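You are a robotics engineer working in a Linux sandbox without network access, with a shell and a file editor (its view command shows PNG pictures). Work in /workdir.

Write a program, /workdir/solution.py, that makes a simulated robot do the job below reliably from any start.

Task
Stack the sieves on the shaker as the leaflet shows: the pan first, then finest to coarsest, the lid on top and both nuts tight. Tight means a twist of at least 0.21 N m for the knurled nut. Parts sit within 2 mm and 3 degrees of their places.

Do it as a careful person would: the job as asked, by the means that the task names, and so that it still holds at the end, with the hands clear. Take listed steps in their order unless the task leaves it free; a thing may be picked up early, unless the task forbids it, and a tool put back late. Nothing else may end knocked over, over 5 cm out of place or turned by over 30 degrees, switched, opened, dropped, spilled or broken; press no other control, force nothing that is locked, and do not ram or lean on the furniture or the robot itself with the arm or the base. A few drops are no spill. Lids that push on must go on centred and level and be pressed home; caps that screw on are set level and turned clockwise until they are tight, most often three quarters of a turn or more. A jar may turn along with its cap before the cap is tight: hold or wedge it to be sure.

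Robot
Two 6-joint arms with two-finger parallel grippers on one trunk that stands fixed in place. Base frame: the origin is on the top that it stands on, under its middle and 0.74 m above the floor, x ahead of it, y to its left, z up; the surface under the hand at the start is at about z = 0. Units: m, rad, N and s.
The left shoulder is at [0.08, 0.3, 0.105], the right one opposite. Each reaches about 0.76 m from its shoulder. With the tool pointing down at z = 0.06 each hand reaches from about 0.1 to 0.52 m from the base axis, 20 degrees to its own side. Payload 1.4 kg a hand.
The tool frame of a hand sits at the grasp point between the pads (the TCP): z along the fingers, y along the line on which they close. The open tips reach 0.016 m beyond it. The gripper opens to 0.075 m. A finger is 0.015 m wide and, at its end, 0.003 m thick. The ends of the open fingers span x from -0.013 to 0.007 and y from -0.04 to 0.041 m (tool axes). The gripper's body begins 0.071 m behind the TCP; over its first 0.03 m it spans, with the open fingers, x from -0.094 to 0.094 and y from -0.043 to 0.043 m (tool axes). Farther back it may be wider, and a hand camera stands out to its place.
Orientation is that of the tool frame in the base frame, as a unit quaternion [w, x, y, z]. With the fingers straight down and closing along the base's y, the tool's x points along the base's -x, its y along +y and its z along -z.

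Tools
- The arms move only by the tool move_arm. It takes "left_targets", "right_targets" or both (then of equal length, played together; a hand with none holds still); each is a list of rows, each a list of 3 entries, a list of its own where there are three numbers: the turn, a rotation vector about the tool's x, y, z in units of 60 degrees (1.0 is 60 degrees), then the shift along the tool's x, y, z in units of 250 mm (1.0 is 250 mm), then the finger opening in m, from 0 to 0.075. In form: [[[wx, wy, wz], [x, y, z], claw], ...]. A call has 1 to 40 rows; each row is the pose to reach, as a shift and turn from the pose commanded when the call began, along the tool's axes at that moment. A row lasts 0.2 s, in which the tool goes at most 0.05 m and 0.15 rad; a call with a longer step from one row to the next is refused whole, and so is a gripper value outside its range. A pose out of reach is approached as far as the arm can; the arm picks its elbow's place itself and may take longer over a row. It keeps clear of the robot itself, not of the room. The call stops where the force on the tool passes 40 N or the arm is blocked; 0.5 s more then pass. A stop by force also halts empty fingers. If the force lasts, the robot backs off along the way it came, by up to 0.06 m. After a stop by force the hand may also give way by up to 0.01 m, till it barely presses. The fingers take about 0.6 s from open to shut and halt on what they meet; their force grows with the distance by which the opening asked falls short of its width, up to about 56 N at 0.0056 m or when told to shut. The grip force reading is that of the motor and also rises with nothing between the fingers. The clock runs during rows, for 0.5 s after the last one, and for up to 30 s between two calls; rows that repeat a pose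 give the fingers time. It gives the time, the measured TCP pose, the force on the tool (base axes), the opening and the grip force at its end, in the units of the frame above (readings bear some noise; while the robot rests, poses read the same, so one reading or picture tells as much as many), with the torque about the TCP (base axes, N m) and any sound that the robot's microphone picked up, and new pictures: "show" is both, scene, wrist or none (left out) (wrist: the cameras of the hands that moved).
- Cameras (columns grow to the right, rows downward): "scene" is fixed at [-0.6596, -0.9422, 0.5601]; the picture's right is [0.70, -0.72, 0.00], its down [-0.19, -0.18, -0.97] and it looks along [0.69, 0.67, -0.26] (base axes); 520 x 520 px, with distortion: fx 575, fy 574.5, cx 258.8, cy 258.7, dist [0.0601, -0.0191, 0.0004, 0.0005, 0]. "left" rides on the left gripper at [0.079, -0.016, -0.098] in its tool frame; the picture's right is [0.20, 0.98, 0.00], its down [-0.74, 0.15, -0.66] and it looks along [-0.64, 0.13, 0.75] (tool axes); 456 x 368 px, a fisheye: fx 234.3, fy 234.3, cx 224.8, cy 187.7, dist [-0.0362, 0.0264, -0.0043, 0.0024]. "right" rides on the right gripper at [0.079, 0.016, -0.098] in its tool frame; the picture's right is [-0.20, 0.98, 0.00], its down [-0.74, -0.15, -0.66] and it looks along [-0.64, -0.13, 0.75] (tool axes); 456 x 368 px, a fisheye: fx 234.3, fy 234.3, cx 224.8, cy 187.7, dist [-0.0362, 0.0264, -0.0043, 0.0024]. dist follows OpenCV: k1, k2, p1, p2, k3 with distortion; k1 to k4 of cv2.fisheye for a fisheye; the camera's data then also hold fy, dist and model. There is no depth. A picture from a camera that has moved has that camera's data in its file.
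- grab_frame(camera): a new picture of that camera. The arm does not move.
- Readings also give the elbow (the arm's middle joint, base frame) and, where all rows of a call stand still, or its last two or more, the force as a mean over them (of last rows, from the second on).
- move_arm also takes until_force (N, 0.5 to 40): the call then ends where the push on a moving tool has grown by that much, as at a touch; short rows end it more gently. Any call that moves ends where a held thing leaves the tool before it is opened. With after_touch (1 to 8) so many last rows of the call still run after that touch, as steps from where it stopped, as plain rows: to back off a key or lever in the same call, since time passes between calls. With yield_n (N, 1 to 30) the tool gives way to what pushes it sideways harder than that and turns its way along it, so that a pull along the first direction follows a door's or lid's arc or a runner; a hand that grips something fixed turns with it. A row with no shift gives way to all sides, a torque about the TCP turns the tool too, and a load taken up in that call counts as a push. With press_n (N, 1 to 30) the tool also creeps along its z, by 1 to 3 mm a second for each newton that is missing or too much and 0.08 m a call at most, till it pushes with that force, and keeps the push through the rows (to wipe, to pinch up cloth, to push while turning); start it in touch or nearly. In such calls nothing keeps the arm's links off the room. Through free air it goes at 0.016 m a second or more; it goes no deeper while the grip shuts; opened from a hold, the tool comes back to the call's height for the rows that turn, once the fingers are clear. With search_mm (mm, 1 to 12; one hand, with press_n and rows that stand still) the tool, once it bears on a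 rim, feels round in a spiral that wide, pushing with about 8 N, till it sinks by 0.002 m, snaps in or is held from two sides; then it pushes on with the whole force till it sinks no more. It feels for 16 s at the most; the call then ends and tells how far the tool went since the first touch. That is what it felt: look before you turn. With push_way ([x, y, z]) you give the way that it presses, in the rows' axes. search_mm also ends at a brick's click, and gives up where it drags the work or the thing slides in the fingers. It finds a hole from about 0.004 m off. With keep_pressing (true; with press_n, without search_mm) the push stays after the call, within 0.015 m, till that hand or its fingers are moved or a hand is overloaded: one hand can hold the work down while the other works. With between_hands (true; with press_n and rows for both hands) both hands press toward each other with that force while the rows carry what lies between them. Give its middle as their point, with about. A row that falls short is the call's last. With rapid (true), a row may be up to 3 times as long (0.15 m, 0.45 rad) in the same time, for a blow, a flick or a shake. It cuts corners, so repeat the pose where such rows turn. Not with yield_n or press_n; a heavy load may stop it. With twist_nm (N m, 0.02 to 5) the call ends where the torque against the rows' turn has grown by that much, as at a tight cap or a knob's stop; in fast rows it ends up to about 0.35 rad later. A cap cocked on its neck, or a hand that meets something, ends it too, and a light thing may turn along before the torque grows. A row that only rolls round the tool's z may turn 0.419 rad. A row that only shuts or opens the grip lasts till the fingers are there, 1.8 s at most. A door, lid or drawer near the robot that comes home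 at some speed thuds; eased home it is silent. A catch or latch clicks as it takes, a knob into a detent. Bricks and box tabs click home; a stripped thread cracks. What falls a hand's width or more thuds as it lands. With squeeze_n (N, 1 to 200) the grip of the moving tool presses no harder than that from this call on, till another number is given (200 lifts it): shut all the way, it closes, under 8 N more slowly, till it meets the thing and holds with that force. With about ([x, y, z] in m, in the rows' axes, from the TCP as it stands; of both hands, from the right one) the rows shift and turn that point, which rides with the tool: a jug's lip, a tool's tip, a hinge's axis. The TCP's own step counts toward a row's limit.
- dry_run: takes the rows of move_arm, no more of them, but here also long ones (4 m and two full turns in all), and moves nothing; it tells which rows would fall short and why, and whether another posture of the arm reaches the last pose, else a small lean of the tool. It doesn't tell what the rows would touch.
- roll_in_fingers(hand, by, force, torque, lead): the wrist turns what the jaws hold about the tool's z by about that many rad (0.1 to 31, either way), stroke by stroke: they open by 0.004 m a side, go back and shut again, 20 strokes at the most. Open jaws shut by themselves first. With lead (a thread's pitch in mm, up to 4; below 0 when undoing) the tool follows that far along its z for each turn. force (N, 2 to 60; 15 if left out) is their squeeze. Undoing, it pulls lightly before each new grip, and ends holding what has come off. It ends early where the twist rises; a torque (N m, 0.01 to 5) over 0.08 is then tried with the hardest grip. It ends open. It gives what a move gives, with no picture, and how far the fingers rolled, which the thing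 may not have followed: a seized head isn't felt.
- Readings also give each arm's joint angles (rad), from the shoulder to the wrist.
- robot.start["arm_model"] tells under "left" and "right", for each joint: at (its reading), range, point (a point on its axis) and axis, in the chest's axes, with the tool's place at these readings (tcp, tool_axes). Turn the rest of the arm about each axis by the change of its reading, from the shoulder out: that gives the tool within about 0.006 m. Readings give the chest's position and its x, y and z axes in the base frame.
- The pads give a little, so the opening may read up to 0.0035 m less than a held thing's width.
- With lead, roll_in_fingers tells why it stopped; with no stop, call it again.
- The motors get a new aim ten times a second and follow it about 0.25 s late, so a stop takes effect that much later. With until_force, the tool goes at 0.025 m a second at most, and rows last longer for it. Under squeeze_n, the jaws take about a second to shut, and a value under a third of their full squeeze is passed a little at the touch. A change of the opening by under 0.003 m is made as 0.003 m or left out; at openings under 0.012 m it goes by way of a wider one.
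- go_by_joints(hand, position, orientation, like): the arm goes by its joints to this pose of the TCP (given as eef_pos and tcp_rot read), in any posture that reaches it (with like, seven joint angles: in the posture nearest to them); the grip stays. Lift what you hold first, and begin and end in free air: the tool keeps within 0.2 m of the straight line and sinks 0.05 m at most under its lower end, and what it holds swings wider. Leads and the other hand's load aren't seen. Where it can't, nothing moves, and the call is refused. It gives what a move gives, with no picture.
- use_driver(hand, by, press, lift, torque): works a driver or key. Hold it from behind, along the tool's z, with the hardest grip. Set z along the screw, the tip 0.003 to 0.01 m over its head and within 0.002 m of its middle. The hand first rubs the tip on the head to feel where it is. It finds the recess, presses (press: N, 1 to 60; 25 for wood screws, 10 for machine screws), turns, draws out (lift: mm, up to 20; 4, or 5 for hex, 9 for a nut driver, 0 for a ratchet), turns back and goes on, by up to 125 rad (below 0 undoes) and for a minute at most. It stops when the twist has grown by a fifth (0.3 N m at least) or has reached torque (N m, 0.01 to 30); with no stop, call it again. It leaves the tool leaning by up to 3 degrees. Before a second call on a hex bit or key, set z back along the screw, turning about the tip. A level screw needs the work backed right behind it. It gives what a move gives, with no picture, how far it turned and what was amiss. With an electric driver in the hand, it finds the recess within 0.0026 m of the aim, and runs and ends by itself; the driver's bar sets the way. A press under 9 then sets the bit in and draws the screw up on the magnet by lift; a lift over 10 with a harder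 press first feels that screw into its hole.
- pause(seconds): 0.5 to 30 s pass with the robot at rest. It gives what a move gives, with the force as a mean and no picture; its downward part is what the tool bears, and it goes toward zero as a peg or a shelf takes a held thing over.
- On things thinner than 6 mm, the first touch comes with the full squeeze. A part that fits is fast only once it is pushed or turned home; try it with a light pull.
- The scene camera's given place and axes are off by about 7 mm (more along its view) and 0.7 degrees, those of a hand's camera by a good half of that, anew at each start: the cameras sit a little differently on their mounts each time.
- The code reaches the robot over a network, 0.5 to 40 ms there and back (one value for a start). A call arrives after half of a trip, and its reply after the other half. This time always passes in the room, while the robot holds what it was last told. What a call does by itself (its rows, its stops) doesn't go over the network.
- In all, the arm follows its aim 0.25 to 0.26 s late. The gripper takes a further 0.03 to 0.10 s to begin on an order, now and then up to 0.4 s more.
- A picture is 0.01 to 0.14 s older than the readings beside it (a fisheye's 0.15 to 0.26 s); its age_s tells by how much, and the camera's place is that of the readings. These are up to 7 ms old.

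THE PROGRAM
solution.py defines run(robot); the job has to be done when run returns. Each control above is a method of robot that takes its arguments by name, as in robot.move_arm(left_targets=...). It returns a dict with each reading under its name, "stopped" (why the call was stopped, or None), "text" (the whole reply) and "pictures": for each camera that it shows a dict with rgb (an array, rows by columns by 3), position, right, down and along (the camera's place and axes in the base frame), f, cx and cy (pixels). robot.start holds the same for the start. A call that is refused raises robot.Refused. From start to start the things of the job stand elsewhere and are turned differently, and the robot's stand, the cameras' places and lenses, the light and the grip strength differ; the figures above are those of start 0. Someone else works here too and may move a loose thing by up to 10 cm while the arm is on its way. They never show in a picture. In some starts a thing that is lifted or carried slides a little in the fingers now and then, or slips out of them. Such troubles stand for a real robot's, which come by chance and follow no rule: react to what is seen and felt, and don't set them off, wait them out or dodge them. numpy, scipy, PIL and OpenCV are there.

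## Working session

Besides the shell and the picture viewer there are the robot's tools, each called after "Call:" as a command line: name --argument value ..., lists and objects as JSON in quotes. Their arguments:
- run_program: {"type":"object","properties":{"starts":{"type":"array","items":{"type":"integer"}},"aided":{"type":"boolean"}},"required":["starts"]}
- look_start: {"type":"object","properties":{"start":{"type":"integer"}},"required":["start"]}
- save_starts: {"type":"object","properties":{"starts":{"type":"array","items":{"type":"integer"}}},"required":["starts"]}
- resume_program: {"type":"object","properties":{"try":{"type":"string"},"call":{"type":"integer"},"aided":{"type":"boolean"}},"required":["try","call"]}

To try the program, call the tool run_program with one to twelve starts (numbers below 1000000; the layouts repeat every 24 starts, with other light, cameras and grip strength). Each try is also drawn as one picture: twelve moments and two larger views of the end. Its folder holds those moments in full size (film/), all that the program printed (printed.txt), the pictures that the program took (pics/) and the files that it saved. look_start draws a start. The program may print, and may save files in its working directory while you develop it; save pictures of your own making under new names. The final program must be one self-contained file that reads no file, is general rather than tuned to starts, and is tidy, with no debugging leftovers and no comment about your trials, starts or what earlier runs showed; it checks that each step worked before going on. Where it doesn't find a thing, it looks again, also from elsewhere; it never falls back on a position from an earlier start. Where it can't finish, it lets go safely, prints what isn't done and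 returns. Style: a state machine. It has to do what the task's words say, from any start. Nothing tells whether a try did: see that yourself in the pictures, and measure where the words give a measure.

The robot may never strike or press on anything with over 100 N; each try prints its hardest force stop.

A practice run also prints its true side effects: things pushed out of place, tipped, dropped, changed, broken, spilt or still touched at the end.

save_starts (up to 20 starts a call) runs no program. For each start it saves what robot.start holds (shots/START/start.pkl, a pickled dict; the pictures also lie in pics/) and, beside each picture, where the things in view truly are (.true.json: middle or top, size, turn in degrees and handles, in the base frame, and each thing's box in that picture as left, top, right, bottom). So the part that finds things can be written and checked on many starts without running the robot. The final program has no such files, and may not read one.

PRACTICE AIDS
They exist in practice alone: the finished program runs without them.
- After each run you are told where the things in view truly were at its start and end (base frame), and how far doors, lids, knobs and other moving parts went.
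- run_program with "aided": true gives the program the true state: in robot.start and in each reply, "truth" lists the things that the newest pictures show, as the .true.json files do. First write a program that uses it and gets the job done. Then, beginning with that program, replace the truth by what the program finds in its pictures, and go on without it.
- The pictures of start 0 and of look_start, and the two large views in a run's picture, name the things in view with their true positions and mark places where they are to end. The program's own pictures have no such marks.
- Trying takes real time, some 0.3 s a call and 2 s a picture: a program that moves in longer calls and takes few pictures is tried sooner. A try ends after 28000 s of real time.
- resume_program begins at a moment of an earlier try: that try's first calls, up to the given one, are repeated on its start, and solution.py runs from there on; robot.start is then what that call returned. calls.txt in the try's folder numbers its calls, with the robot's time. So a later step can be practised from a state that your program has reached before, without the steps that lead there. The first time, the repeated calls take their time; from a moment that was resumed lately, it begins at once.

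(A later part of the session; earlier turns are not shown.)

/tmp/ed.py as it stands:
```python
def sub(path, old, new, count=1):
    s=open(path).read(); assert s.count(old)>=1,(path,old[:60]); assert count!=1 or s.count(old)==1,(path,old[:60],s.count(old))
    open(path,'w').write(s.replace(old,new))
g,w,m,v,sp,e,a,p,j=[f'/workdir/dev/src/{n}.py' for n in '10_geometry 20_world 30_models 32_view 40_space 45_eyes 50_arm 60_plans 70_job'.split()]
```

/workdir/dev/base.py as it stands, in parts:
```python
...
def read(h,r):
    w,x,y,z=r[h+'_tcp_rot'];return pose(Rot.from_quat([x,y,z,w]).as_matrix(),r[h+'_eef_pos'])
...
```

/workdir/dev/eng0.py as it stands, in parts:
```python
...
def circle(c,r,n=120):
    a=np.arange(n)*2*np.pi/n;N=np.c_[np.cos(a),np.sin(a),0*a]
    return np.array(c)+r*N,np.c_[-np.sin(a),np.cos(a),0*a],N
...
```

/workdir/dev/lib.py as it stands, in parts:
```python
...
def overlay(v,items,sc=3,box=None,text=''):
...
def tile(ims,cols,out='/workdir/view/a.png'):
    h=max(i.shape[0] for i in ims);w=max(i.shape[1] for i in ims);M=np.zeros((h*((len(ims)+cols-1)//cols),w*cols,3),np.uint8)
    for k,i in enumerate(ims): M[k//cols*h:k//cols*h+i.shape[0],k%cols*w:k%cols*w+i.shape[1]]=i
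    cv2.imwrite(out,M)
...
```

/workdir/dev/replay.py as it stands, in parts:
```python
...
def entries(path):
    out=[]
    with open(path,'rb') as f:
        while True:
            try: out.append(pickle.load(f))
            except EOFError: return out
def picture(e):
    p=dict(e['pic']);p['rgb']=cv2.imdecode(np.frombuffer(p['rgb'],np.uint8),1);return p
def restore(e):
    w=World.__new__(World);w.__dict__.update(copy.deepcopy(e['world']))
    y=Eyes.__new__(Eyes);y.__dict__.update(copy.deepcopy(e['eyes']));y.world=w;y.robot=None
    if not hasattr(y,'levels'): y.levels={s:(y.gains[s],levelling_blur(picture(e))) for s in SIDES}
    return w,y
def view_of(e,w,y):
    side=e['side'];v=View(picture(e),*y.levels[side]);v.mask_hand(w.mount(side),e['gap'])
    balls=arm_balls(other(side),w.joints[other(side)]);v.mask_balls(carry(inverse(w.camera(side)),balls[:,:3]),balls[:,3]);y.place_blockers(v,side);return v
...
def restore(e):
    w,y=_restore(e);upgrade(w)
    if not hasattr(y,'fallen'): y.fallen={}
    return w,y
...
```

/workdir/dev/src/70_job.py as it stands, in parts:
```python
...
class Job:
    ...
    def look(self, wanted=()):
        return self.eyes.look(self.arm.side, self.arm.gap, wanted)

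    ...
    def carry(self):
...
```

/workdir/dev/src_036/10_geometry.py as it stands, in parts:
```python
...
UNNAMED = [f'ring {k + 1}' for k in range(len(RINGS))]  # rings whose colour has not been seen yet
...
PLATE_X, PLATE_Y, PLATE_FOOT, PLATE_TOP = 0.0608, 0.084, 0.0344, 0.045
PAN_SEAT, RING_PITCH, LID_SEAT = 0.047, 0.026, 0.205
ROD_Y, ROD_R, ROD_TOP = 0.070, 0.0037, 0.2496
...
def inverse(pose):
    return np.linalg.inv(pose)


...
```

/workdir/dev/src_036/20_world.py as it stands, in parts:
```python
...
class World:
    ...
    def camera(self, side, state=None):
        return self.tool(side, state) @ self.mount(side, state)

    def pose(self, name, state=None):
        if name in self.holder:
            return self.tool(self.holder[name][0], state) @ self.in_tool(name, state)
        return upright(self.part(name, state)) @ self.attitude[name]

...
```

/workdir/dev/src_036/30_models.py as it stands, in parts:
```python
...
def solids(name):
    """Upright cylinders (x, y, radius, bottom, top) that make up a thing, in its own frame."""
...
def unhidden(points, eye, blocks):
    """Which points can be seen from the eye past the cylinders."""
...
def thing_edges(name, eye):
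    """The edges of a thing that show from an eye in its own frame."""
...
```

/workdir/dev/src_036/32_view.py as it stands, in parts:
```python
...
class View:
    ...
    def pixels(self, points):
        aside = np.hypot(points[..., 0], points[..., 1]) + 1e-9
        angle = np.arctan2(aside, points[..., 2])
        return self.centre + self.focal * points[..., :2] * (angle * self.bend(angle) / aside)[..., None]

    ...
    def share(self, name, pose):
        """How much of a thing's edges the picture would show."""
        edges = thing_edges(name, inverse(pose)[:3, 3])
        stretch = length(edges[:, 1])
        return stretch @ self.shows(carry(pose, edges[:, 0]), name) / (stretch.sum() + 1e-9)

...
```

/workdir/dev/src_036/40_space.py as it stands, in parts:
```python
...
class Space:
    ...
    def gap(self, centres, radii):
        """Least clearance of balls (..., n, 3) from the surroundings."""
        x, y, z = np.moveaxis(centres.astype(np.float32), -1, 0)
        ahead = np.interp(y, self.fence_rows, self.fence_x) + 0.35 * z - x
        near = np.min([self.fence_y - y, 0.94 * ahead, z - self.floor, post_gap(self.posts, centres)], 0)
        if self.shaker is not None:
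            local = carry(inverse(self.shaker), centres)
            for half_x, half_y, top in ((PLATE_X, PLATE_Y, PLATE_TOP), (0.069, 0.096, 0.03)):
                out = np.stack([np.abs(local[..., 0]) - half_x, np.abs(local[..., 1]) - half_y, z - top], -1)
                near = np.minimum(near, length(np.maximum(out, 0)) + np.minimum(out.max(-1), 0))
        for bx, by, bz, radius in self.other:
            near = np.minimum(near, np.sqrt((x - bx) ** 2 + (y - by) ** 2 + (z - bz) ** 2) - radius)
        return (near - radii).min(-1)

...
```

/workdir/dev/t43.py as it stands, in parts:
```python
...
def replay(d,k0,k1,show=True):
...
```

```bash
cd /workdir; export OMP_NUM_THREADS=1 OPENBLAS_NUM_THREADS=1; cat dev/show.py | head -30; cat > /tmp/t.py <<'EOF'
exec(open('/workdir/dev/replay.py').read())
E=entries('/workdir/runs/038_start1029/log.pkl')
ims=[]
for k in (0,1):
    e=E[k];w,y=restore(e);v=view_of(e,w,y);n='second nut';P=inverse(w.camera(e['side']))@w.pose(n)
    print(k,v.share(n,P),P[:3,3])
    ims.append(overlay(v,[(n,P,thing_edges(n,inverse(P)[:3,3]))],2,text=str(k)))
tile(ims,2)
EOF
python /tmp/t.py
```

```text
# show.py run looks... [box=x0,y0,x1,y1] [sc=2] [cols=2] [raw]
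exec(open('/workdir/dev/replay.py').read())
d=sys.argv[1];opt=dict(a.split('=') for a in sys.argv[2:] if '=' in a);ks=[int(a) for a in sys.argv[2:] if a.isdigit()]
E=entries('/workdir/runs/'+d+'/log.pkl');ims=[];box=tuple(map(int,opt['box'].split(','))) if 'box' in opt else None;sc=int(opt.get('sc',2))
for k in ks:
    e=E[k];w,y=restore(e);v=view_of(e,w,y)
    if 'raw' in sys.argv: ims.append(overlay(v,[],sc,box,text=f"{k} {e['tag']}"))
    if 'rawonly' in sys.argv: ims.append(overlay(v,[],sc,box,text=f"{k} {e['tag']}"));continue
    ims.append(overlay(v,[(n,f['pose'],None) for n,f in e['fits'].items()],sc,box,text=f"{k} {e['side']} "+' '.join(n[:3] for n in e['fits'])))
tile(ims,int(opt.get('cols',2)))
0 0.9999999914370578 [-0.0003 -0.0823  0.1729]
1 0.9999999915853272 [-0.0001 -0.045   0.1473]
```

View /workdir/view/a.png

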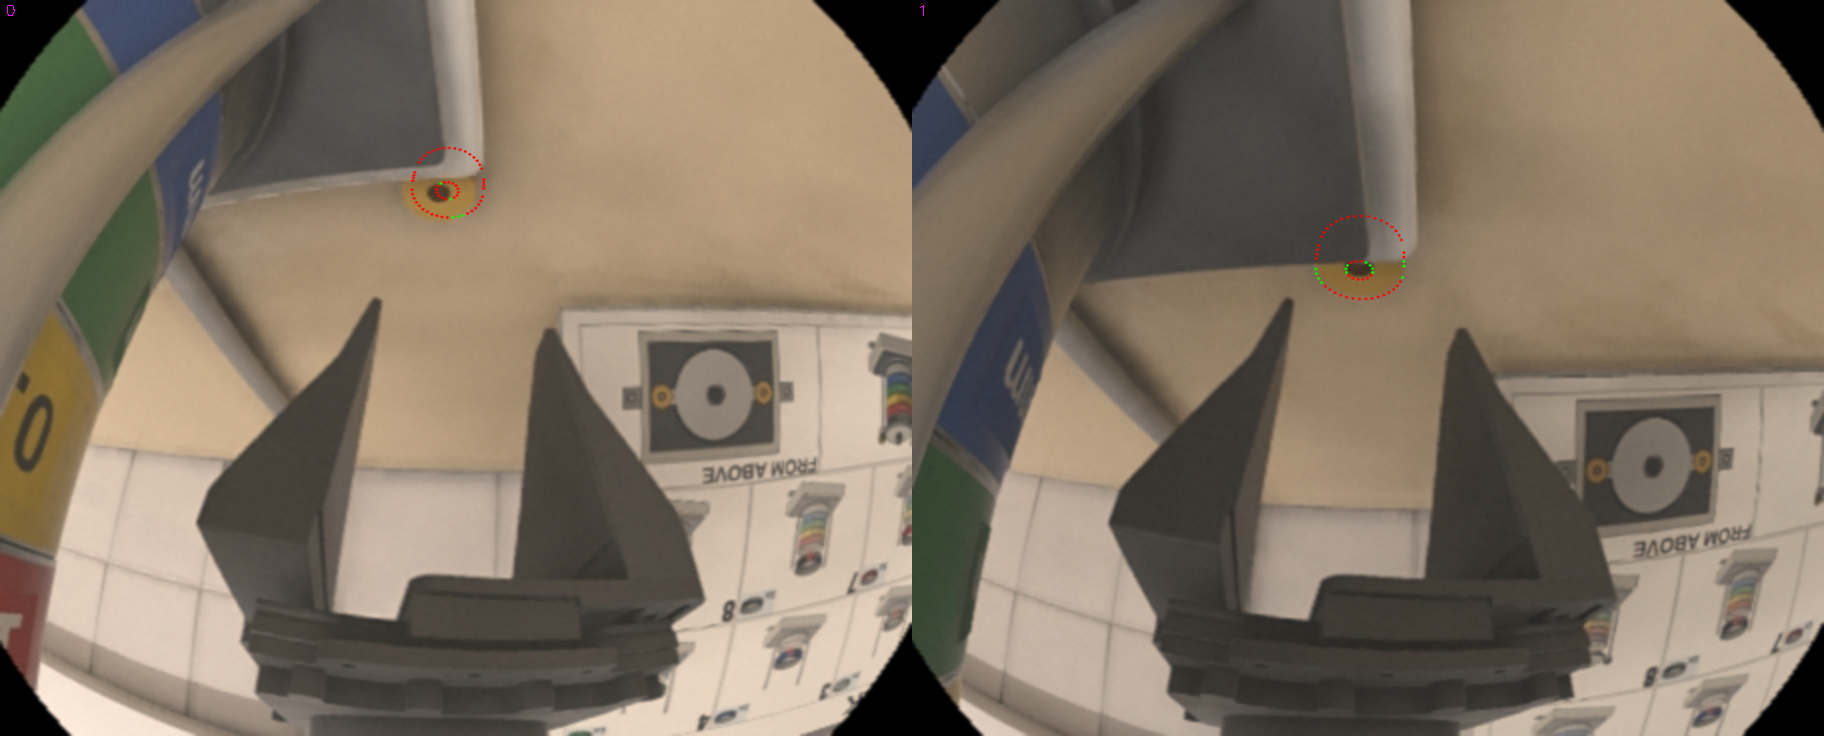

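```bash
cd /workdir; cat dev/src/30_models.py dev/src/32_view.py
```

```text
# ------------------------------------------------------------------ what the things look like

# A tint says how brightness, red minus green and green minus blue change towards the inside of an edge.
DARK, BRIGHT, ANY = (-1, 0, 0), (1, 0, 0), (1, 1.5, 1.5)
BRASS, GREYER, DARK_GREY = (-0.3, 0.6, 1.2), (-0.3, -1.2, -1.6), (-0.8, -0.8, -1.1)
BAND_TINT = {'blue sieve': (0, -0.33, -0.94), 'green sieve': (0, -0.73, 0.68), 'yellow sieve': (0, 0.24, 0.97),
             'red sieve': (0, 1, 0), 'black sieve': DARK}
# Radius and height of the circles that show on the rounded edges of the things.
CIRCLES = {
    'bore': [0.0502, 0.0335], 'band top': [0.0519, 0.0328], 'band foot': [0.0519, 0.0089], 'pan top': [0.0518, 0.0332],
    'pan rim': [0.051, 0.0338], 'pan shoulder': [0.0518, 0.0083], 'pan foot': [0.048, 0.0003],
    'disc near': [0.054, 0.0136], 'disc far': [0.0534, 0.0144], 'disc foot': [0.0535, 0.0062],
    'knob top': [0.0117, 0.0384], 'knob foot': [0.0126, 0.0155],
    'bush near': [0.0117, 0.0215], 'bush far': [0.0114, 0.0225],
    'bush foot': [0.0115, 0.0069], 'bush bore': [0.0041, 0.022],
    'nut top': [0.0134, 0.015], 'nut foot': [0.0131, 0.0045], 'nut bore': [0.0041, 0.015],
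    'collar foot': [0.0085, 0.0008], 'collar bore': [0.0041, 0.0],
    'seat bore': [0.0497, 0.0533], 'seat top': [0.0555, 0.0533], 'seat floor': [0.0497, 0.045],
    'rod top': [0.0029, 0.2491]}
# Outline of a finger in the tool frame, with y counted from its pad.
FINGER_OUTER = np.array([(0.007, 0.0032, 0.0170), (0.007, 0.0080, -0.010), (0.007, 0.0205, -0.040)])
FINGER_INNER = np.array([(0.007, 0.0004, 0.0174), (-0.0057, 0.0, 0.016), (-0.0521, 0.0028, -0.035)])


def solids(name):
    """Upright cylinders (x, y, radius, bottom, top) that make up a thing, in its own frame."""
    if name in NUTS:
        return [(0, 0, NUT_R, COLLAR_H, NUT_H), (0, 0, COLLAR_R, 0, COLLAR_H)]
    if name == 'lid':
        return ([(0, 0, LID_R, LID_SKIRT, LID_TOP), (0, 0, 0.049, 0, LID_SKIRT), (0, 0, KNOB_R, LID_TOP, KNOB_TOP)]
                + [(x, 0, BUSH_R, LID_SKIRT, BUSH_TOP) for x in (-ROD_Y, ROD_Y)])
    if name == 'shaker':
        return [(0, 0, PLATE_X, 0, PLATE_TOP)] + [(0, y, ROD_R, 0, ROD_TOP) for y in (-ROD_Y, ROD_Y)]
    return [(0, 0, RING_R, RING_SKIRT - 0.002, RING_H), (0, 0, 0.049, 0, RING_SKIRT)]


def lowest(name, pose):
    """The height of a thing's lowest point."""
    return min(carry(pose, [(x, y, bottom), (x, y, top)])[:, 2].min() - radius * np.sin(lean_of(pose))
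               for x, y, radius, bottom, top in solids(name))


def edge(points, along, inward, tint):
    """Samples of an edge: the point, the stretch that it stands for, the way to the inside (or 0) and the tint."""
    return np.stack(np.broadcast_arrays(points, along, np.asarray(inward, float), np.asarray(tint, float)), 1)


def line(start, end, inward, tint, count):
    start, end = np.asarray(start, float), np.asarray(end, float)
    along = (end - start) / count
    return edge(start + (np.arange(count)[:, None] + 0.5) * along, along, inward, tint)


def arc(eye, circle, facing, inward, tint, count, centre=(0, 0)):
    """One of the CIRCLES: its near side (facing 1), far side (-1) or all of it (0); inward is (to the axis, up)."""
    radius, height = CIRCLES[circle]
    angle = (np.arange(count) + 0.5) * 2 * np.pi / count
    out = np.c_[np.cos(angle), np.sin(angle), np.zeros(count)]
    points = np.r_[centre, height] + radius * out
    samples = edge(points, np.cross(UP, out) * radius * 2 * np.pi / count, inward[1] * UP - inward[0] * out, tint)
    return samples[facing * (out * (eye - points)).sum(1) >= abs(facing) * 0.08 * length(eye - points)]


def flanks(eye, centre, radius, bottom, top, tint, count=6):
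    """The two outlines of an upright cylinder."""
    to_eye = eye[:2] - centre
    spread = np.arccos(min(radius / length(to_eye), 1))
    lines = []
    for angle in np.arctan2(to_eye[1], to_eye[0]) + np.array([spread, -spread]):
        out = np.array([np.cos(angle), np.sin(angle), 0])
        foot = np.r_[centre, 0] + radius * out
        lines.append(line(foot + bottom * UP, foot + top * UP, -out * (tint != ANY), tint, count))
    return np.vstack(lines)


def ring_edges(name, eye):
    """From afar the near side of the thin rim is one edge only. The pan's wall mirrors the table."""
    close = length(eye) < 0.23
    if name == 'pan' and not close:
        return [arc(eye, 'bore', 0, (1, 0), GREYER, 96)]
    if name == 'pan':
        return [arc(eye, 'bore', 1, (1, 0), DARK_GREY, 96), arc(eye, 'pan top', 1, (0, 1), BRIGHT, 72),
                arc(eye, 'pan rim', -1, (0, 0), ANY, 96), arc(eye, 'pan shoulder', 1, (0, 0), ANY, 72),
                arc(eye, 'pan foot', 1, (0, 0), ANY, 72), flanks(eye, (0, 0), RING_R, 0.009, 0.032, ANY)]
    bore = arc(eye, 'bore', 0 if close else -1, (1, 0), DARK, 96)
    if name in BAND_TINT:
        tint = BAND_TINT[name]
        return [bore, flanks(eye, (0, 0), RING_R, 0.010, 0.032, tint),
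                arc(eye, 'band top', 1, (0, -1), tint, 120), arc(eye, 'band foot', 1, (0, 1), tint, 120)]
    return [bore, flanks(eye, (0, 0), RING_R, 0.009, 0.032, ANY),
            arc(eye, 'band top', 1, (0, 0), ANY, 96), arc(eye, 'band foot', 1, (0, 0), ANY, 96)]


def lid_edges(eye):
    edges = [arc(eye, 'disc near', 1, (0, 1), BRIGHT, 96), arc(eye, 'disc far', -1, (0, 0), ANY, 96),
             arc(eye, 'disc foot', 1, (0, 0), ANY, 72),
             arc(eye, 'knob top', -1, (1, 0), DARK, 30), arc(eye, 'knob foot', 1, (1, 0), DARK, 30),
             flanks(eye, (0, 0), KNOB_R, LID_TOP + 0.003, KNOB_TOP - 0.003, DARK)]
    for centre in (-ROD_Y, 0), (ROD_Y, 0):
        edges += [arc(eye, 'bush near', 1, (0, 1), BRIGHT, 24, centre),
                  arc(eye, 'bush far', -1, (0, 0), ANY, 24, centre),
                  arc(eye, 'bush foot', 1, (0, 0), ANY, 24, centre),
                  arc(eye, 'bush bore', 0, (1, 0), DARK, 16, centre),
                  flanks(eye, centre, BUSH_R, LID_SKIRT + 0.002, BUSH_TOP - 0.002, ANY)]
    return edges


def nut_edges(eye):
    """Only its outline and its bore show well, from whichever side a nut is seen."""
    circles = [arc(eye, circle, up * np.sign(eye[2] - CIRCLES[circle][1]), (1, up), BRASS, count)
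               for circle, up, count in (('nut top', -1, 40), ('nut foot', 1, 40), ('collar foot', 1, 24))]
    outline = np.vstack(circles + [flanks(eye, (0, 0), NUT_R, COLLAR_H + 0.001, NUT_H - 0.001, BRASS, 4),
                                   flanks(eye, (0, 0), COLLAR_R, 0.001, COLLAR_H - 0.001, BRASS, 2)])
    return [outline[unhidden(outline[:, 0], 2 * outline[:, 0] - eye, solids(NUTS[0]))],
            arc(eye, 'nut bore' if eye[2] > COLLAR_H else 'collar bore', 0, (1, 0), (-0.5, -0.3, -0.6), 16)]


def shaker_edges(eye):
    edges = [arc(eye, 'seat bore', 0, (1, 0), (-2, 0, 0), 72), arc(eye, 'seat top', 1, (1, 0), (2, 0, 0), 72),
             arc(eye, 'seat floor', -1, (1, 0), (2, 0, 0), 72)]
    corners = np.array([(1, -1), (1, 1), (-1, 1), (-1, -1)]) * [PLATE_X, PLATE_Y]
    for start, end in zip(corners, np.roll(corners, -1, 0)):
        out = np.r_[start + end, 0] / length(start + end)
        height = PLATE_FOOT if out[:2] @ (eye[:2] - start) > 0 else PLATE_TOP
        margin = 0.04 * (end - start)
        edges.append(line([*start + margin, height], [*end - margin, height], -out, DARK, 30))
    for y in (-ROD_Y, ROD_Y):
        edges += [flanks(eye, (0, y), ROD_R, 0.06, ROD_TOP - 0.004, ANY, 45),
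                  arc(eye, 'rod top', -1 if eye[2] > ROD_TOP else 1, (0, 0), ANY, 10, (0, y))]
    return edges


def finger_edges(gap):
    edges = []
    for sign in (1, -1):
        outer, inner = ((points + [0, gap / 2, 0]) * [1, sign, 1] for points in (FINGER_OUTER, FINGER_INNER))
        edges += [line(outer[0], outer[1], (0, -sign, 0), DARK, 14), line(outer[1], outer[2], (0, -sign, 0), DARK, 20),
                  line(inner[1], inner[2], (0, sign, 0), DARK, 36), line(inner[0], inner[1], (0, sign, 0), DARK, 6),
                  line(inner[0], outer[0], -UP, DARK, 3)]
    return np.vstack(edges)


def hand_hulls(gap):
    """Convex pieces of the hand that its camera sees, in the tool frame."""
    cuts = [(-0.013, 0.003, 0.016), (-0.025, 0.007, -0.01), (-0.075, 0.026, -0.052), (-0.088, 0.026, -0.068)]
    rings = np.array([[(x, y + gap / 2, z) for x in (back, 0.008) for y in (0, thick)] for back, thick, z in cuts])
    fingers = [np.vstack(rings[k:k + 2]) * [1, sign, 1] for k in range(3) for sign in (1, -1)]
    return fingers + [grid((-0.09, 0.01), np.linspace(-0.05, 0.05, 5), (-0.063, -0.16))]


def unhidden(points, eye, blocks):
    """Which points can be seen from the eye past the cylinders."""
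    free = np.ones(len(points), bool)
    sight = eye - points
    for x, y, radius, bottom, top in blocks:
        levels = np.array([[bottom + 0.0006], [top - 0.0006]])
        first, last = np.sort((levels - points[:, 2]) / sight[:, 2], 0).clip(0, 1)
        offset = points[:, :2] - (x, y)
        nearest = np.clip(-(offset * sight[:, :2]).sum(1) / (sight[:, :2] ** 2).sum(1), first, last)
        free &= (last <= first) | (length(offset + nearest[:, None] * sight[:, :2]) > radius - 0.0006)
    return free


def thing_edges(name, eye):
    """The edges of a thing that show from an eye in its own frame."""
    if name in NUTS:
        edges = nut_edges(eye)
    elif name == 'lid':
        edges = lid_edges(eye)
    elif name == 'shaker':
        edges = shaker_edges(eye)
    else:
        edges = ring_edges(name, eye)
    edges = np.vstack(edges)
    return edges[unhidden(edges[:, 0], eye, solids(name))]


# ------------------------------------------------------------------ fitting edges in a picture

FAINT = 0.025  # relative change of brightness per pixel at which an edge counts half


@dataclass
class Fit:
    pose: np.ndarray  # in the camera frame
    weight: np.ndarray  # its information matrix
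    middle: np.ndarray  # of the edges that show
    score: float  # the share of these edges that were found
    extent: float  # their length in pixels
    surprise: float  # squared Mahalanobis distance from the expected pose

    @property
    def merit(self):
        return self.score - 0.004 * self.surprise


class View:
    """One fisheye picture of a hand camera."""

    def __init__(self, picture, gains, blur):
        self.focal = np.array([picture['f'], picture.get('fy', picture['f'])])
        self.centre = np.array([picture['cx'], picture['cy']])
        self.dist = picture['dist']
        self.rgb = cv2.GaussianBlur(picture['rgb'].astype(np.float32) * np.float32(gains), (0, 0), blur)
        red, green, blue = np.moveaxis(self.rgb, 2, 0)
        self.planes = np.dstack([self.rgb.mean(2), red - green, green - blue])
        self.all_pixels = np.dstack(np.mgrid[:red.shape[0], :red.shape[1]][::-1])
        self.valid = length((self.all_pixels - self.centre) / self.focal) < 1.01
        self.valid[:3] = self.valid[-3:] = self.valid[:, :3] = self.valid[:, -3:] = False
        self.blockers = {}  # name: pose in the camera frame
        self.slopes = {}

    def bend(self, angle):
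        square = angle * angle
        k1, k2, k3, k4 = self.dist
        return 1 + square * (k1 + square * (k2 + square * (k3 + square * k4)))

    def pixels(self, points):
        aside = np.hypot(points[..., 0], points[..., 1]) + 1e-9
        angle = np.arctan2(aside, points[..., 2])
        return self.centre + self.focal * points[..., :2] * (angle * self.bend(angle) / aside)[..., None]

    def rays(self, pixels):
        offset = (pixels - self.centre) / self.focal
        angle = bent = length(offset) + 1e-9
        for _ in range(6):
            angle = bent / self.bend(angle)
        return np.concatenate([offset * (np.sin(angle) / bent)[..., None], np.cos(angle)[..., None]], -1)

    @cached_property
    def all_rays(self):
        return self.rays(self.all_pixels)

    def cells(self, pixels):
        rows, columns = self.valid.shape
        return (np.clip(pixels[..., 1] + 0.5, 0, rows - 1).astype(int),
                np.clip(pixels[..., 0] + 0.5, 0, columns - 1).astype(int))

    def mask_hand(self, mount, gap):
        mask = np.zeros(self.valid.shape, np.uint8)
        for hull in hand_hulls(gap):
            corners = self.pixels(carry(inverse(mount), hull)).round().astype(np.int32)
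            cv2.fillConvexPoly(mask, cv2.convexHull(corners), 1)
        self.valid &= cv2.dilate(mask, cv2.getStructuringElement(cv2.MORPH_ELLIPSE, (7, 7))) == 0

    def mask_balls(self, centres, radii):
        mask = np.zeros(self.valid.shape, np.uint8)
        for pixel, centre, radius in zip(self.pixels(centres), centres, radii):
            if centre[2] > 0:
                cv2.circle(mask, tuple(pixel.astype(int).tolist()), int(self.focal[0] * radius / length(centre)), 1, -1)
        self.valid &= mask == 0

    def colours(self, points):
        """Brightness, and red minus green and green minus blue as shares of it, at points of the camera frame."""
        planes = self.planes[self.cells(self.pixels(points))]
        return np.concatenate([planes[..., :1], planes[..., 1:] / (planes[..., :1] + 1)], -1)

    def colours_on(self, name, pose, points):
        """The colours at those points of a thing's frame that show."""
        points = carry(pose, points)
        return self.colours(points[self.shows(points, name)])

    def shows(self, points, but=None):
        """Which points of the camera frame lie in the picture, hidden by neither the hand nor another thing."""
        free = self.valid[self.cells(self.pixels(points))]
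        for name, pose in self.blockers.items():
            if name != but and free.any():
                into = inverse(pose)
                free &= unhidden(carry(into, points), into[:3, 3], solids(name))
        return free

    def project(self, edges, pose):
        """Pixels, normals (towards the inside) and pixel lengths of edge samples at the pose(s)."""
        pixels, ahead, inside = (self.pixels(carry(pose, edges[:, 0] + 0.01 * way))
                                 for way in (0, edges[:, 1], 0.01 * edges[:, 2]))
        along = (ahead - pixels) * 100
        stretch = length(along) + 1e-9
        normals = along[..., ::-1] * [1, -1] / stretch[..., None]
        normals *= np.where((normals * (inside - pixels)).sum(-1) < 0, -1, 1)[..., None]
        return pixels, normals, stretch

    def motion(self, edges, pose, normals):
        """How far each sample moves along its normal for a step of the pose."""
        points = carry(pose, edges[:, 0])
        moved = self.pixels(points + 1e-6 * np.eye(3)[:, None]) - self.pixels(points)
        by_shift = (moved * normals).sum(-1).T / 1e-6
        return np.c_[by_shift, np.cross(points - pose[:3, 3], by_shift)]

    @staticmethod
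    def response(slope, edges):
        tinted = slope * edges[:, 3]
        return np.where(edges[:, 2].any(1), tinted.sum(-1).clip(0), length(tinted))

    def match(self, edges, poses, blur):
        """A quick score of how well the edges fit at each of many poses."""
        if blur not in self.slopes:
            soft = cv2.GaussianBlur(self.planes, (0, 0), blur)
            scale = np.hypot(1, blur) / 8 / (soft[..., :1] + 20)
            self.slopes[blur] = [cv2.Sobel(soft, -1, 1 - k, k) * scale for k in (0, 1)]
        scores = []
        for batch in np.array_split(poses, len(poses) // 1000 + 1):
            pixels, normals, stretch = self.project(edges, batch)
            cells = self.cells(pixels)
            right, down = (slope[cells] for slope in self.slopes[blur])
            across = self.response(right * normals[..., :1] + down * normals[..., 1:], edges) ** 2
            astray = length((down * normals[..., :1] - right * normals[..., 1:]) * edges[:, 3]) ** 2
            each = np.where(self.valid[cells], across / (across + 6 * astray + FAINT ** 2), 0.25)
            scores.append((each * stretch).sum(1) / (stretch.sum(1) + 1e-9))
        return np.concatenate(scores)

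    def offsets(self, edges, pixels, normals, reach):
        """For each sample the way along its normal to the likeliest edge, and the trust in it."""
        half = int(np.ceil(5 * reach)) + 2
        way = np.arange(-half, half + 1)[:, None] * 0.5
        along = normals[:, ::-1] * [1, -1]
        profile = sum(cv2.remap(self.planes, np.float32(pixels + way[..., None] * normals + side * along), None,
                                cv2.INTER_LINEAR, borderMode=cv2.BORDER_REPLICATE) for side in (-1.2, 0, 1.2)) / 3
        strength = self.response((profile[2:] - profile[:-2]) / (profile[..., :1].mean(0) + 20), edges)
        before, here, after = strength[:-2], strength[1:-1], strength[2:]
        peak = (here > before) & (here >= after)
        place = way[2:-2] + 0.25 * peak * (before - after) / np.minimum(before - 2 * here + after, -1e-9)
        trust = peak * here ** 2 / (here ** 2 + FAINT ** 2) * np.exp(-0.5 * (place / reach) ** 2)
        best = (trust * here ** 0.3).argmax(0), np.arange(len(edges))
        return place[best], trust[best]

    def visible(self, name, pose, edges=None):
        edges = thing_edges(name, inverse(pose)[:3, 3]) if edges is None else edges
        return edges[self.shows(carry(pose, edges[:, 0]), name)]

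    def share(self, name, pose):
        """How much of a thing's edges the picture would show."""
        edges = thing_edges(name, inverse(pose)[:3, 3])
        stretch = length(edges[:, 1])
        return stretch @ self.shows(carry(pose, edges[:, 0]), name) / (stretch.sum() + 1e-9)

    def refine(self, name, pose, expected, cov, edges=None):
        stiffness = np.linalg.inv(cov + 1e-9 * np.eye(6))
        for reach in (2.5, 1.8, 1.3, 1.0, 0.8, 0.8):
            seen = self.visible(name, pose, edges)
            if len(seen) < 8:
                return None
            pixels, normals, stretch = self.project(seen, pose)
            offset, trust = self.offsets(seen, pixels, normals, reach)
            motion = self.motion(seen, pose, normals)
            weighted = motion.T * trust * np.minimum(stretch / 3, 1) / (1.2 * reach) ** 2
            weight, pull = weighted @ motion, weighted @ offset
            alone = nudge(pose, np.linalg.solve(weight + np.diag([400] * 3 + [25] * 3), pull))
            pose = nudge(pose, np.linalg.solve(weight + stiffness, pull - stiffness @ step_between(expected, pose)))
        drift = step_between(expected, pose)
        return Fit(alone, weight, carry(pose, seen[:, 0]).mean(0), trust @ stretch / stretch.sum(), stretch.sum(),
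                   drift @ stiffness @ drift)

    def fit(self, name, expected, cov, edges=None):
        """Find a thing near its expected pose in the camera frame; None if too little of it shows."""
        seen = self.visible(name, expected, edges)
        if len(seen) < 8:
            return None
        motion = self.motion(seen, expected, self.project(seen, expected)[1])
        root = np.linalg.cholesky(cov + 1e-9 * np.eye(6))
        _, spread, ways = np.linalg.svd(motion @ root / np.sqrt(len(seen)), full_matrices=False)
        starts = [expected]
        if spread[0] > 0.7:
            spread = spread[:4].clip(1e-6)
            pitch = 1.5
            while np.prod(2 * np.floor(3 * spread / pitch) + 1) > 4000:
                pitch *= 1.15
            tries = grid(*[np.arange(-int(3 * s / pitch), int(3 * s / pitch) + 1) * pitch / s for s in spread])
            tries = tries[length(tries) < 3.3]
            steps = tries @ ways[:4] @ root.T
            poses = shift(expected[:3, 3] + steps[:, :3])
            poses[:, :3, :3] = Rotation.from_rotvec(steps[:, 3:]).as_matrix() @ expected[:3, :3]
            scores = self.match(seen[::len(seen) // 70 + 1], poses, 1.0 if pitch < 2 else 2.0)
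            scores -= 0.004 * length(tries) ** 2
            for _ in range(3):
                best = scores.argmax()
                if scores[best] > 0.15:
                    starts.append(poses[best])
                scores[length((tries - tries[best]) * spread) < 2.2 * pitch] = -1
        fits = [self.refine(name, start, expected, cov, edges) for start in starts]
        return max((fit for fit in fits if fit), key=lambda fit: fit.merit, default=None)
```

```bash
cd /workdir; export OMP_NUM_THREADS=1 OPENBLAS_NUM_THREADS=1; cat > /tmp/e3.py <<'EOF'
exec(open('/tmp/ed.py').read())
sub(m,'''        return [(0, 0, PLATE_X, 0, PLATE_TOP)] + [(0, y, ROD_R, 0, ROD_TOP) for y in (-ROD_Y, ROD_Y)]
''','''        ends = [(x * (PLATE_X - 0.02), y * (PLATE_Y - 0.02), 0.02, 0, PLATE_TOP) for x in (-1, 0, 1) for y in (-1, 1)]
        return [(0, 0, PLATE_X, 0, PLATE_TOP), *ends] + [(0, y, ROD_R, 0, ROD_TOP) for y in (-ROD_Y, ROD_Y)]
''')
EOF
python /tmp/e3.py; cat > /tmp/t.py <<'EOF'
exec(open('/workdir/dev/replay.py').read())
E=entries('/workdir/runs/038_start1029/log.pkl')
ims=[]
for k in (0,1,20,21,40,41):
    e=E[k];w,y=restore(e);v=view_of(e,w,y);n='second nut';P=inverse(w.camera(e['side']))@w.pose(n)
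    sh=v.share(n,P);fits=y.look(e['side'],e['gap'],e['wanted'],picture(e))
    print(k,sh,{a:(round(f.score,2),round(f.extent)) for a,f in fits.items()},y.lost-set(UNNAMED),w.pose(n)[:3,3],w.pose('shaker')[:3,3])
EOF
python /tmp/t.py
```

```text
0 0.9999999914370578 {'second nut': (np.float64(0.64), 132), 'green sieve': (np.float64(0.6), 198), 'blue sieve': (np.float64(0.67), 198), 'pan': (np.float64(0.59), 143)} set() [ 0.4638 -0.0046 -0.0001] [ 0.3738 -0.0844  0.0002]
1 0.8283053092625997 {'second nut': (np.float64(0.59), 133), 'green sieve': (np.float64(0.57), 119)} set() [ 0.4637 -0.0046 -0.0001] [ 0.3737 -0.0844  0.0002]
20 0.9999999914370578 {'second nut': (np.float64(0.64), 134), 'yellow sieve': (np.float64(0.53), 130), 'blue sieve': (np.float64(0.65), 195), 'green sieve': (np.float64(0.59), 200), 'pan': (np.float64(0.53), 154)} set() [ 0.4641 -0.0046 -0.0001] [ 0.3737 -0.0844  0.0002]
21 0.8257744427778261 {'second nut': (np.float64(0.52), 134), 'green sieve': (np.float64(0.59), 85)} set() [ 0.4641 -0.0046 -0.0001] [ 0.3737 -0.0844  0.0002]
40 0.9999999914370578 {'second nut': (np.float64(0.65), 136), 'green sieve': (np.float64(0.64), 208), 'blue sieve': (np.float64(0.7), 184), 'pan': (np.float64(0.57), 153)} set() [ 0.4642 -0.0044 -0.0001] [ 0.3737 -0.0843  0.0002]
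41 0.8114759640465777 {'green sieve': (np.float64(0.59), 70)} {'second nut'} [ 0.4642 -0.0045 -0.0001] [ 0.3737 -0.0843  0.0002]
```

```bash
cd /workdir; export OMP_NUM_THREADS=1 OPENBLAS_NUM_THREADS=1; cat > /tmp/e4.py <<'EOF'
exec(open('/tmp/ed.py').read())
sub(m,'''        ends = [(x * (PLATE_X - 0.02), y * (PLATE_Y - 0.02), 0.02, 0, PLATE_TOP) for x in (-1, 0, 1) for y in (-1, 1)]
        return [(0, 0, PLATE_X, 0, PLATE_TOP), *ends] + [(0, y, ROD_R, 0, ROD_TOP) for y in (-ROD_Y, ROD_Y)]
''','''        return [(0, 0, PLATE_X, 0, PLATE_TOP)] + [(0, y, ROD_R, 0, ROD_TOP) for y in (-ROD_Y, ROD_Y)]
''')
sub(g,'''PAN_SEAT, RING_PITCH''','''SHAKER_BOXES = np.array([(PLATE_X, PLATE_Y, PLATE_TOP), (0.069, 0.096, 0.03)])  # a top corner of its plate and its foot
PAN_SEAT, RING_PITCH''')
sub(sp,"for half_x, half_y, top in ((PLATE_X, PLATE_Y, PLATE_TOP), (0.069, 0.096, 0.03)):","for half_x, half_y, top in SHAKER_BOXES:")
sub(m,'''def thing_edges(name, eye):''','''def past_shaker(points, eye):
    """Which points of the shaker's frame can be seen from the eye past its plate and its foot."""
    corners = (SHAKER_BOXES - 0.001)[:, None] * np.array([-1, 1])[:, None, None, None]
    first, last = np.sort((corners - points) / (eye - points), 0).clip(0, 1)
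    return (first.max(-1) >= last.min(-1)).all(0)


def thing_edges(name, eye):''')
sub(v,'''                free &= unhidden(carry(into, points), into[:3, 3], solids(name))
''','''                free &= unhidden(carry(into, points), into[:3, 3], solids(name))
                if name == 'shaker':
                    free &= past_shaker(carry(into, points), into[:3, 3])
''')
EOF
python /tmp/e4.py; python /tmp/t.py; cat > /tmp/t2.py <<'EOF'
exec(open('/workdir/dev/replay.py').read())
E=entries('/workdir/runs/038_start1029/log.pkl')
ims=[]
for k in (0,1,41,19):
    e=E[k];w,y=restore(e);fits=y.look(e['side'],e['gap'],e['wanted'],picture(e));v=view_of(e,w,y);n='second nut';P=fits[n].pose
    c=v.pixels(P[:3,3]).astype(int)
    ims.append(overlay(v,[(n,P,thing_edges(n,inverse(P)[:3,3]))],4,(max(c[0]-60,0),max(c[1]-50,0),c[0]+60,c[1]+50),text=str(k)))
tile(ims,4)
EOF
python /tmp/t2.py
```

```text
0 0.8061763010107788 {'second nut': (np.float64(0.82), 105), 'green sieve': (np.float64(0.6), 198), 'blue sieve': (np.float64(0.67), 198), 'pan': (np.float64(0.59), 143)} set() [ 0.4637 -0.0047  0.    ] [ 0.3737 -0.0844  0.0002]
1 0.6112272511653217 {'second nut': (np.float64(0.83), 92), 'green sieve': (np.float64(0.57), 119)} set() [ 0.4638 -0.0046 -0.0001] [ 0.3737 -0.0844  0.0002]
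20 0.8061763010107788 {'second nut': (np.float64(0.81), 105), 'yellow sieve': (np.float64(0.53), 130), 'blue sieve': (np.float64(0.65), 195), 'green sieve': (np.float64(0.59), 200), 'pan': (np.float64(0.53), 155)} set() [ 0.4641 -0.0046 -0.0001] [ 0.3737 -0.0844  0.0002]
21 0.608210376667829 {'second nut': (np.float64(0.71), 98), 'green sieve': (np.float64(0.6), 85)} set() [ 0.4641 -0.0046 -0.0001] [ 0.3737 -0.0844  0.0002]
40 0.841416971997375 {'second nut': (np.float64(0.86), 102), 'green sieve': (np.float64(0.64), 208), 'blue sieve': (np.float64(0.7), 184), 'pan': (np.float64(0.56), 153)} set() [ 0.4642 -0.0044 -0.0001] [ 0.3737 -0.0843  0.0002]
41 0.5664191233324863 {'second nut': (np.float64(0.66), 97), 'green sieve': (np.float64(0.61), 70)} set() [ 0.4643 -0.0046 -0.0001] [ 0.3737 -0.0843  0.0002]
```

View /workdir/view/a.png

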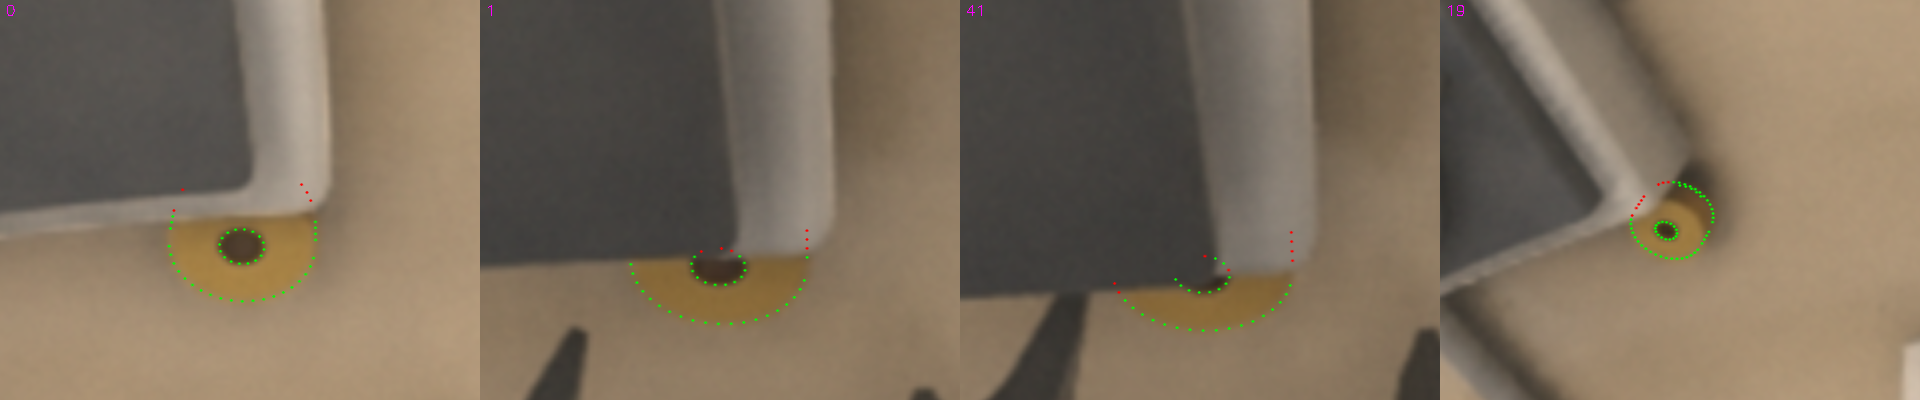

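```bash
cd /workdir; export OMP_NUM_THREADS=1 OPENBLAS_NUM_THREADS=1; cat > /tmp/t2.py <<'EOF'
exec(open('/workdir/dev/replay.py').read())
E=entries('/workdir/runs/038_start1029/log.pkl')
ims=[]
for k in (19,8,3,12):
    e=E[k];w,y=restore(e);fits=y.look(e['side'],e['gap'],e['wanted'],picture(e));v=view_of(e,w,y);P=inverse(w.camera(e['side']))@w.pose('shaker')
    sc=5;im=cv2.resize(np.clip(v.rgb*1.2,0,255).astype(np.uint8)[...,::-1],None,fx=sc,fy=sc,interpolation=cv2.INTER_CUBIC);allp=[]
    for (hx,hy,z),col in (((.069,.096,.03),(0,255,0)),((.069,.096,0),(0,0,255))):
        c=np.array([(1,-1),(1,1),(-1,1),(-1,-1),(1,-1)])*[hx,hy]
        pts=np.vstack([np.linspace([*a,z],[*b,z],30) for a,b in zip(c,c[1:])]);px=v.pixels(carry(P,pts));allp.append(px)
        for p in px: cv2.circle(im,tuple(np.round(((p+.5)*sc-.5)).astype(int)),1,col,-1)
    px=np.vstack(allp);c=np.clip(px.mean(0),[90,70],[366,298]).astype(int)
    ims.append(im[(c[1]-70)*sc:(c[1]+70)*sc,(c[0]-90)*sc:(c[0]+90)*sc])
tile(ims,2)
EOF
python /tmp/t2.py
```

```text
(no output)
```

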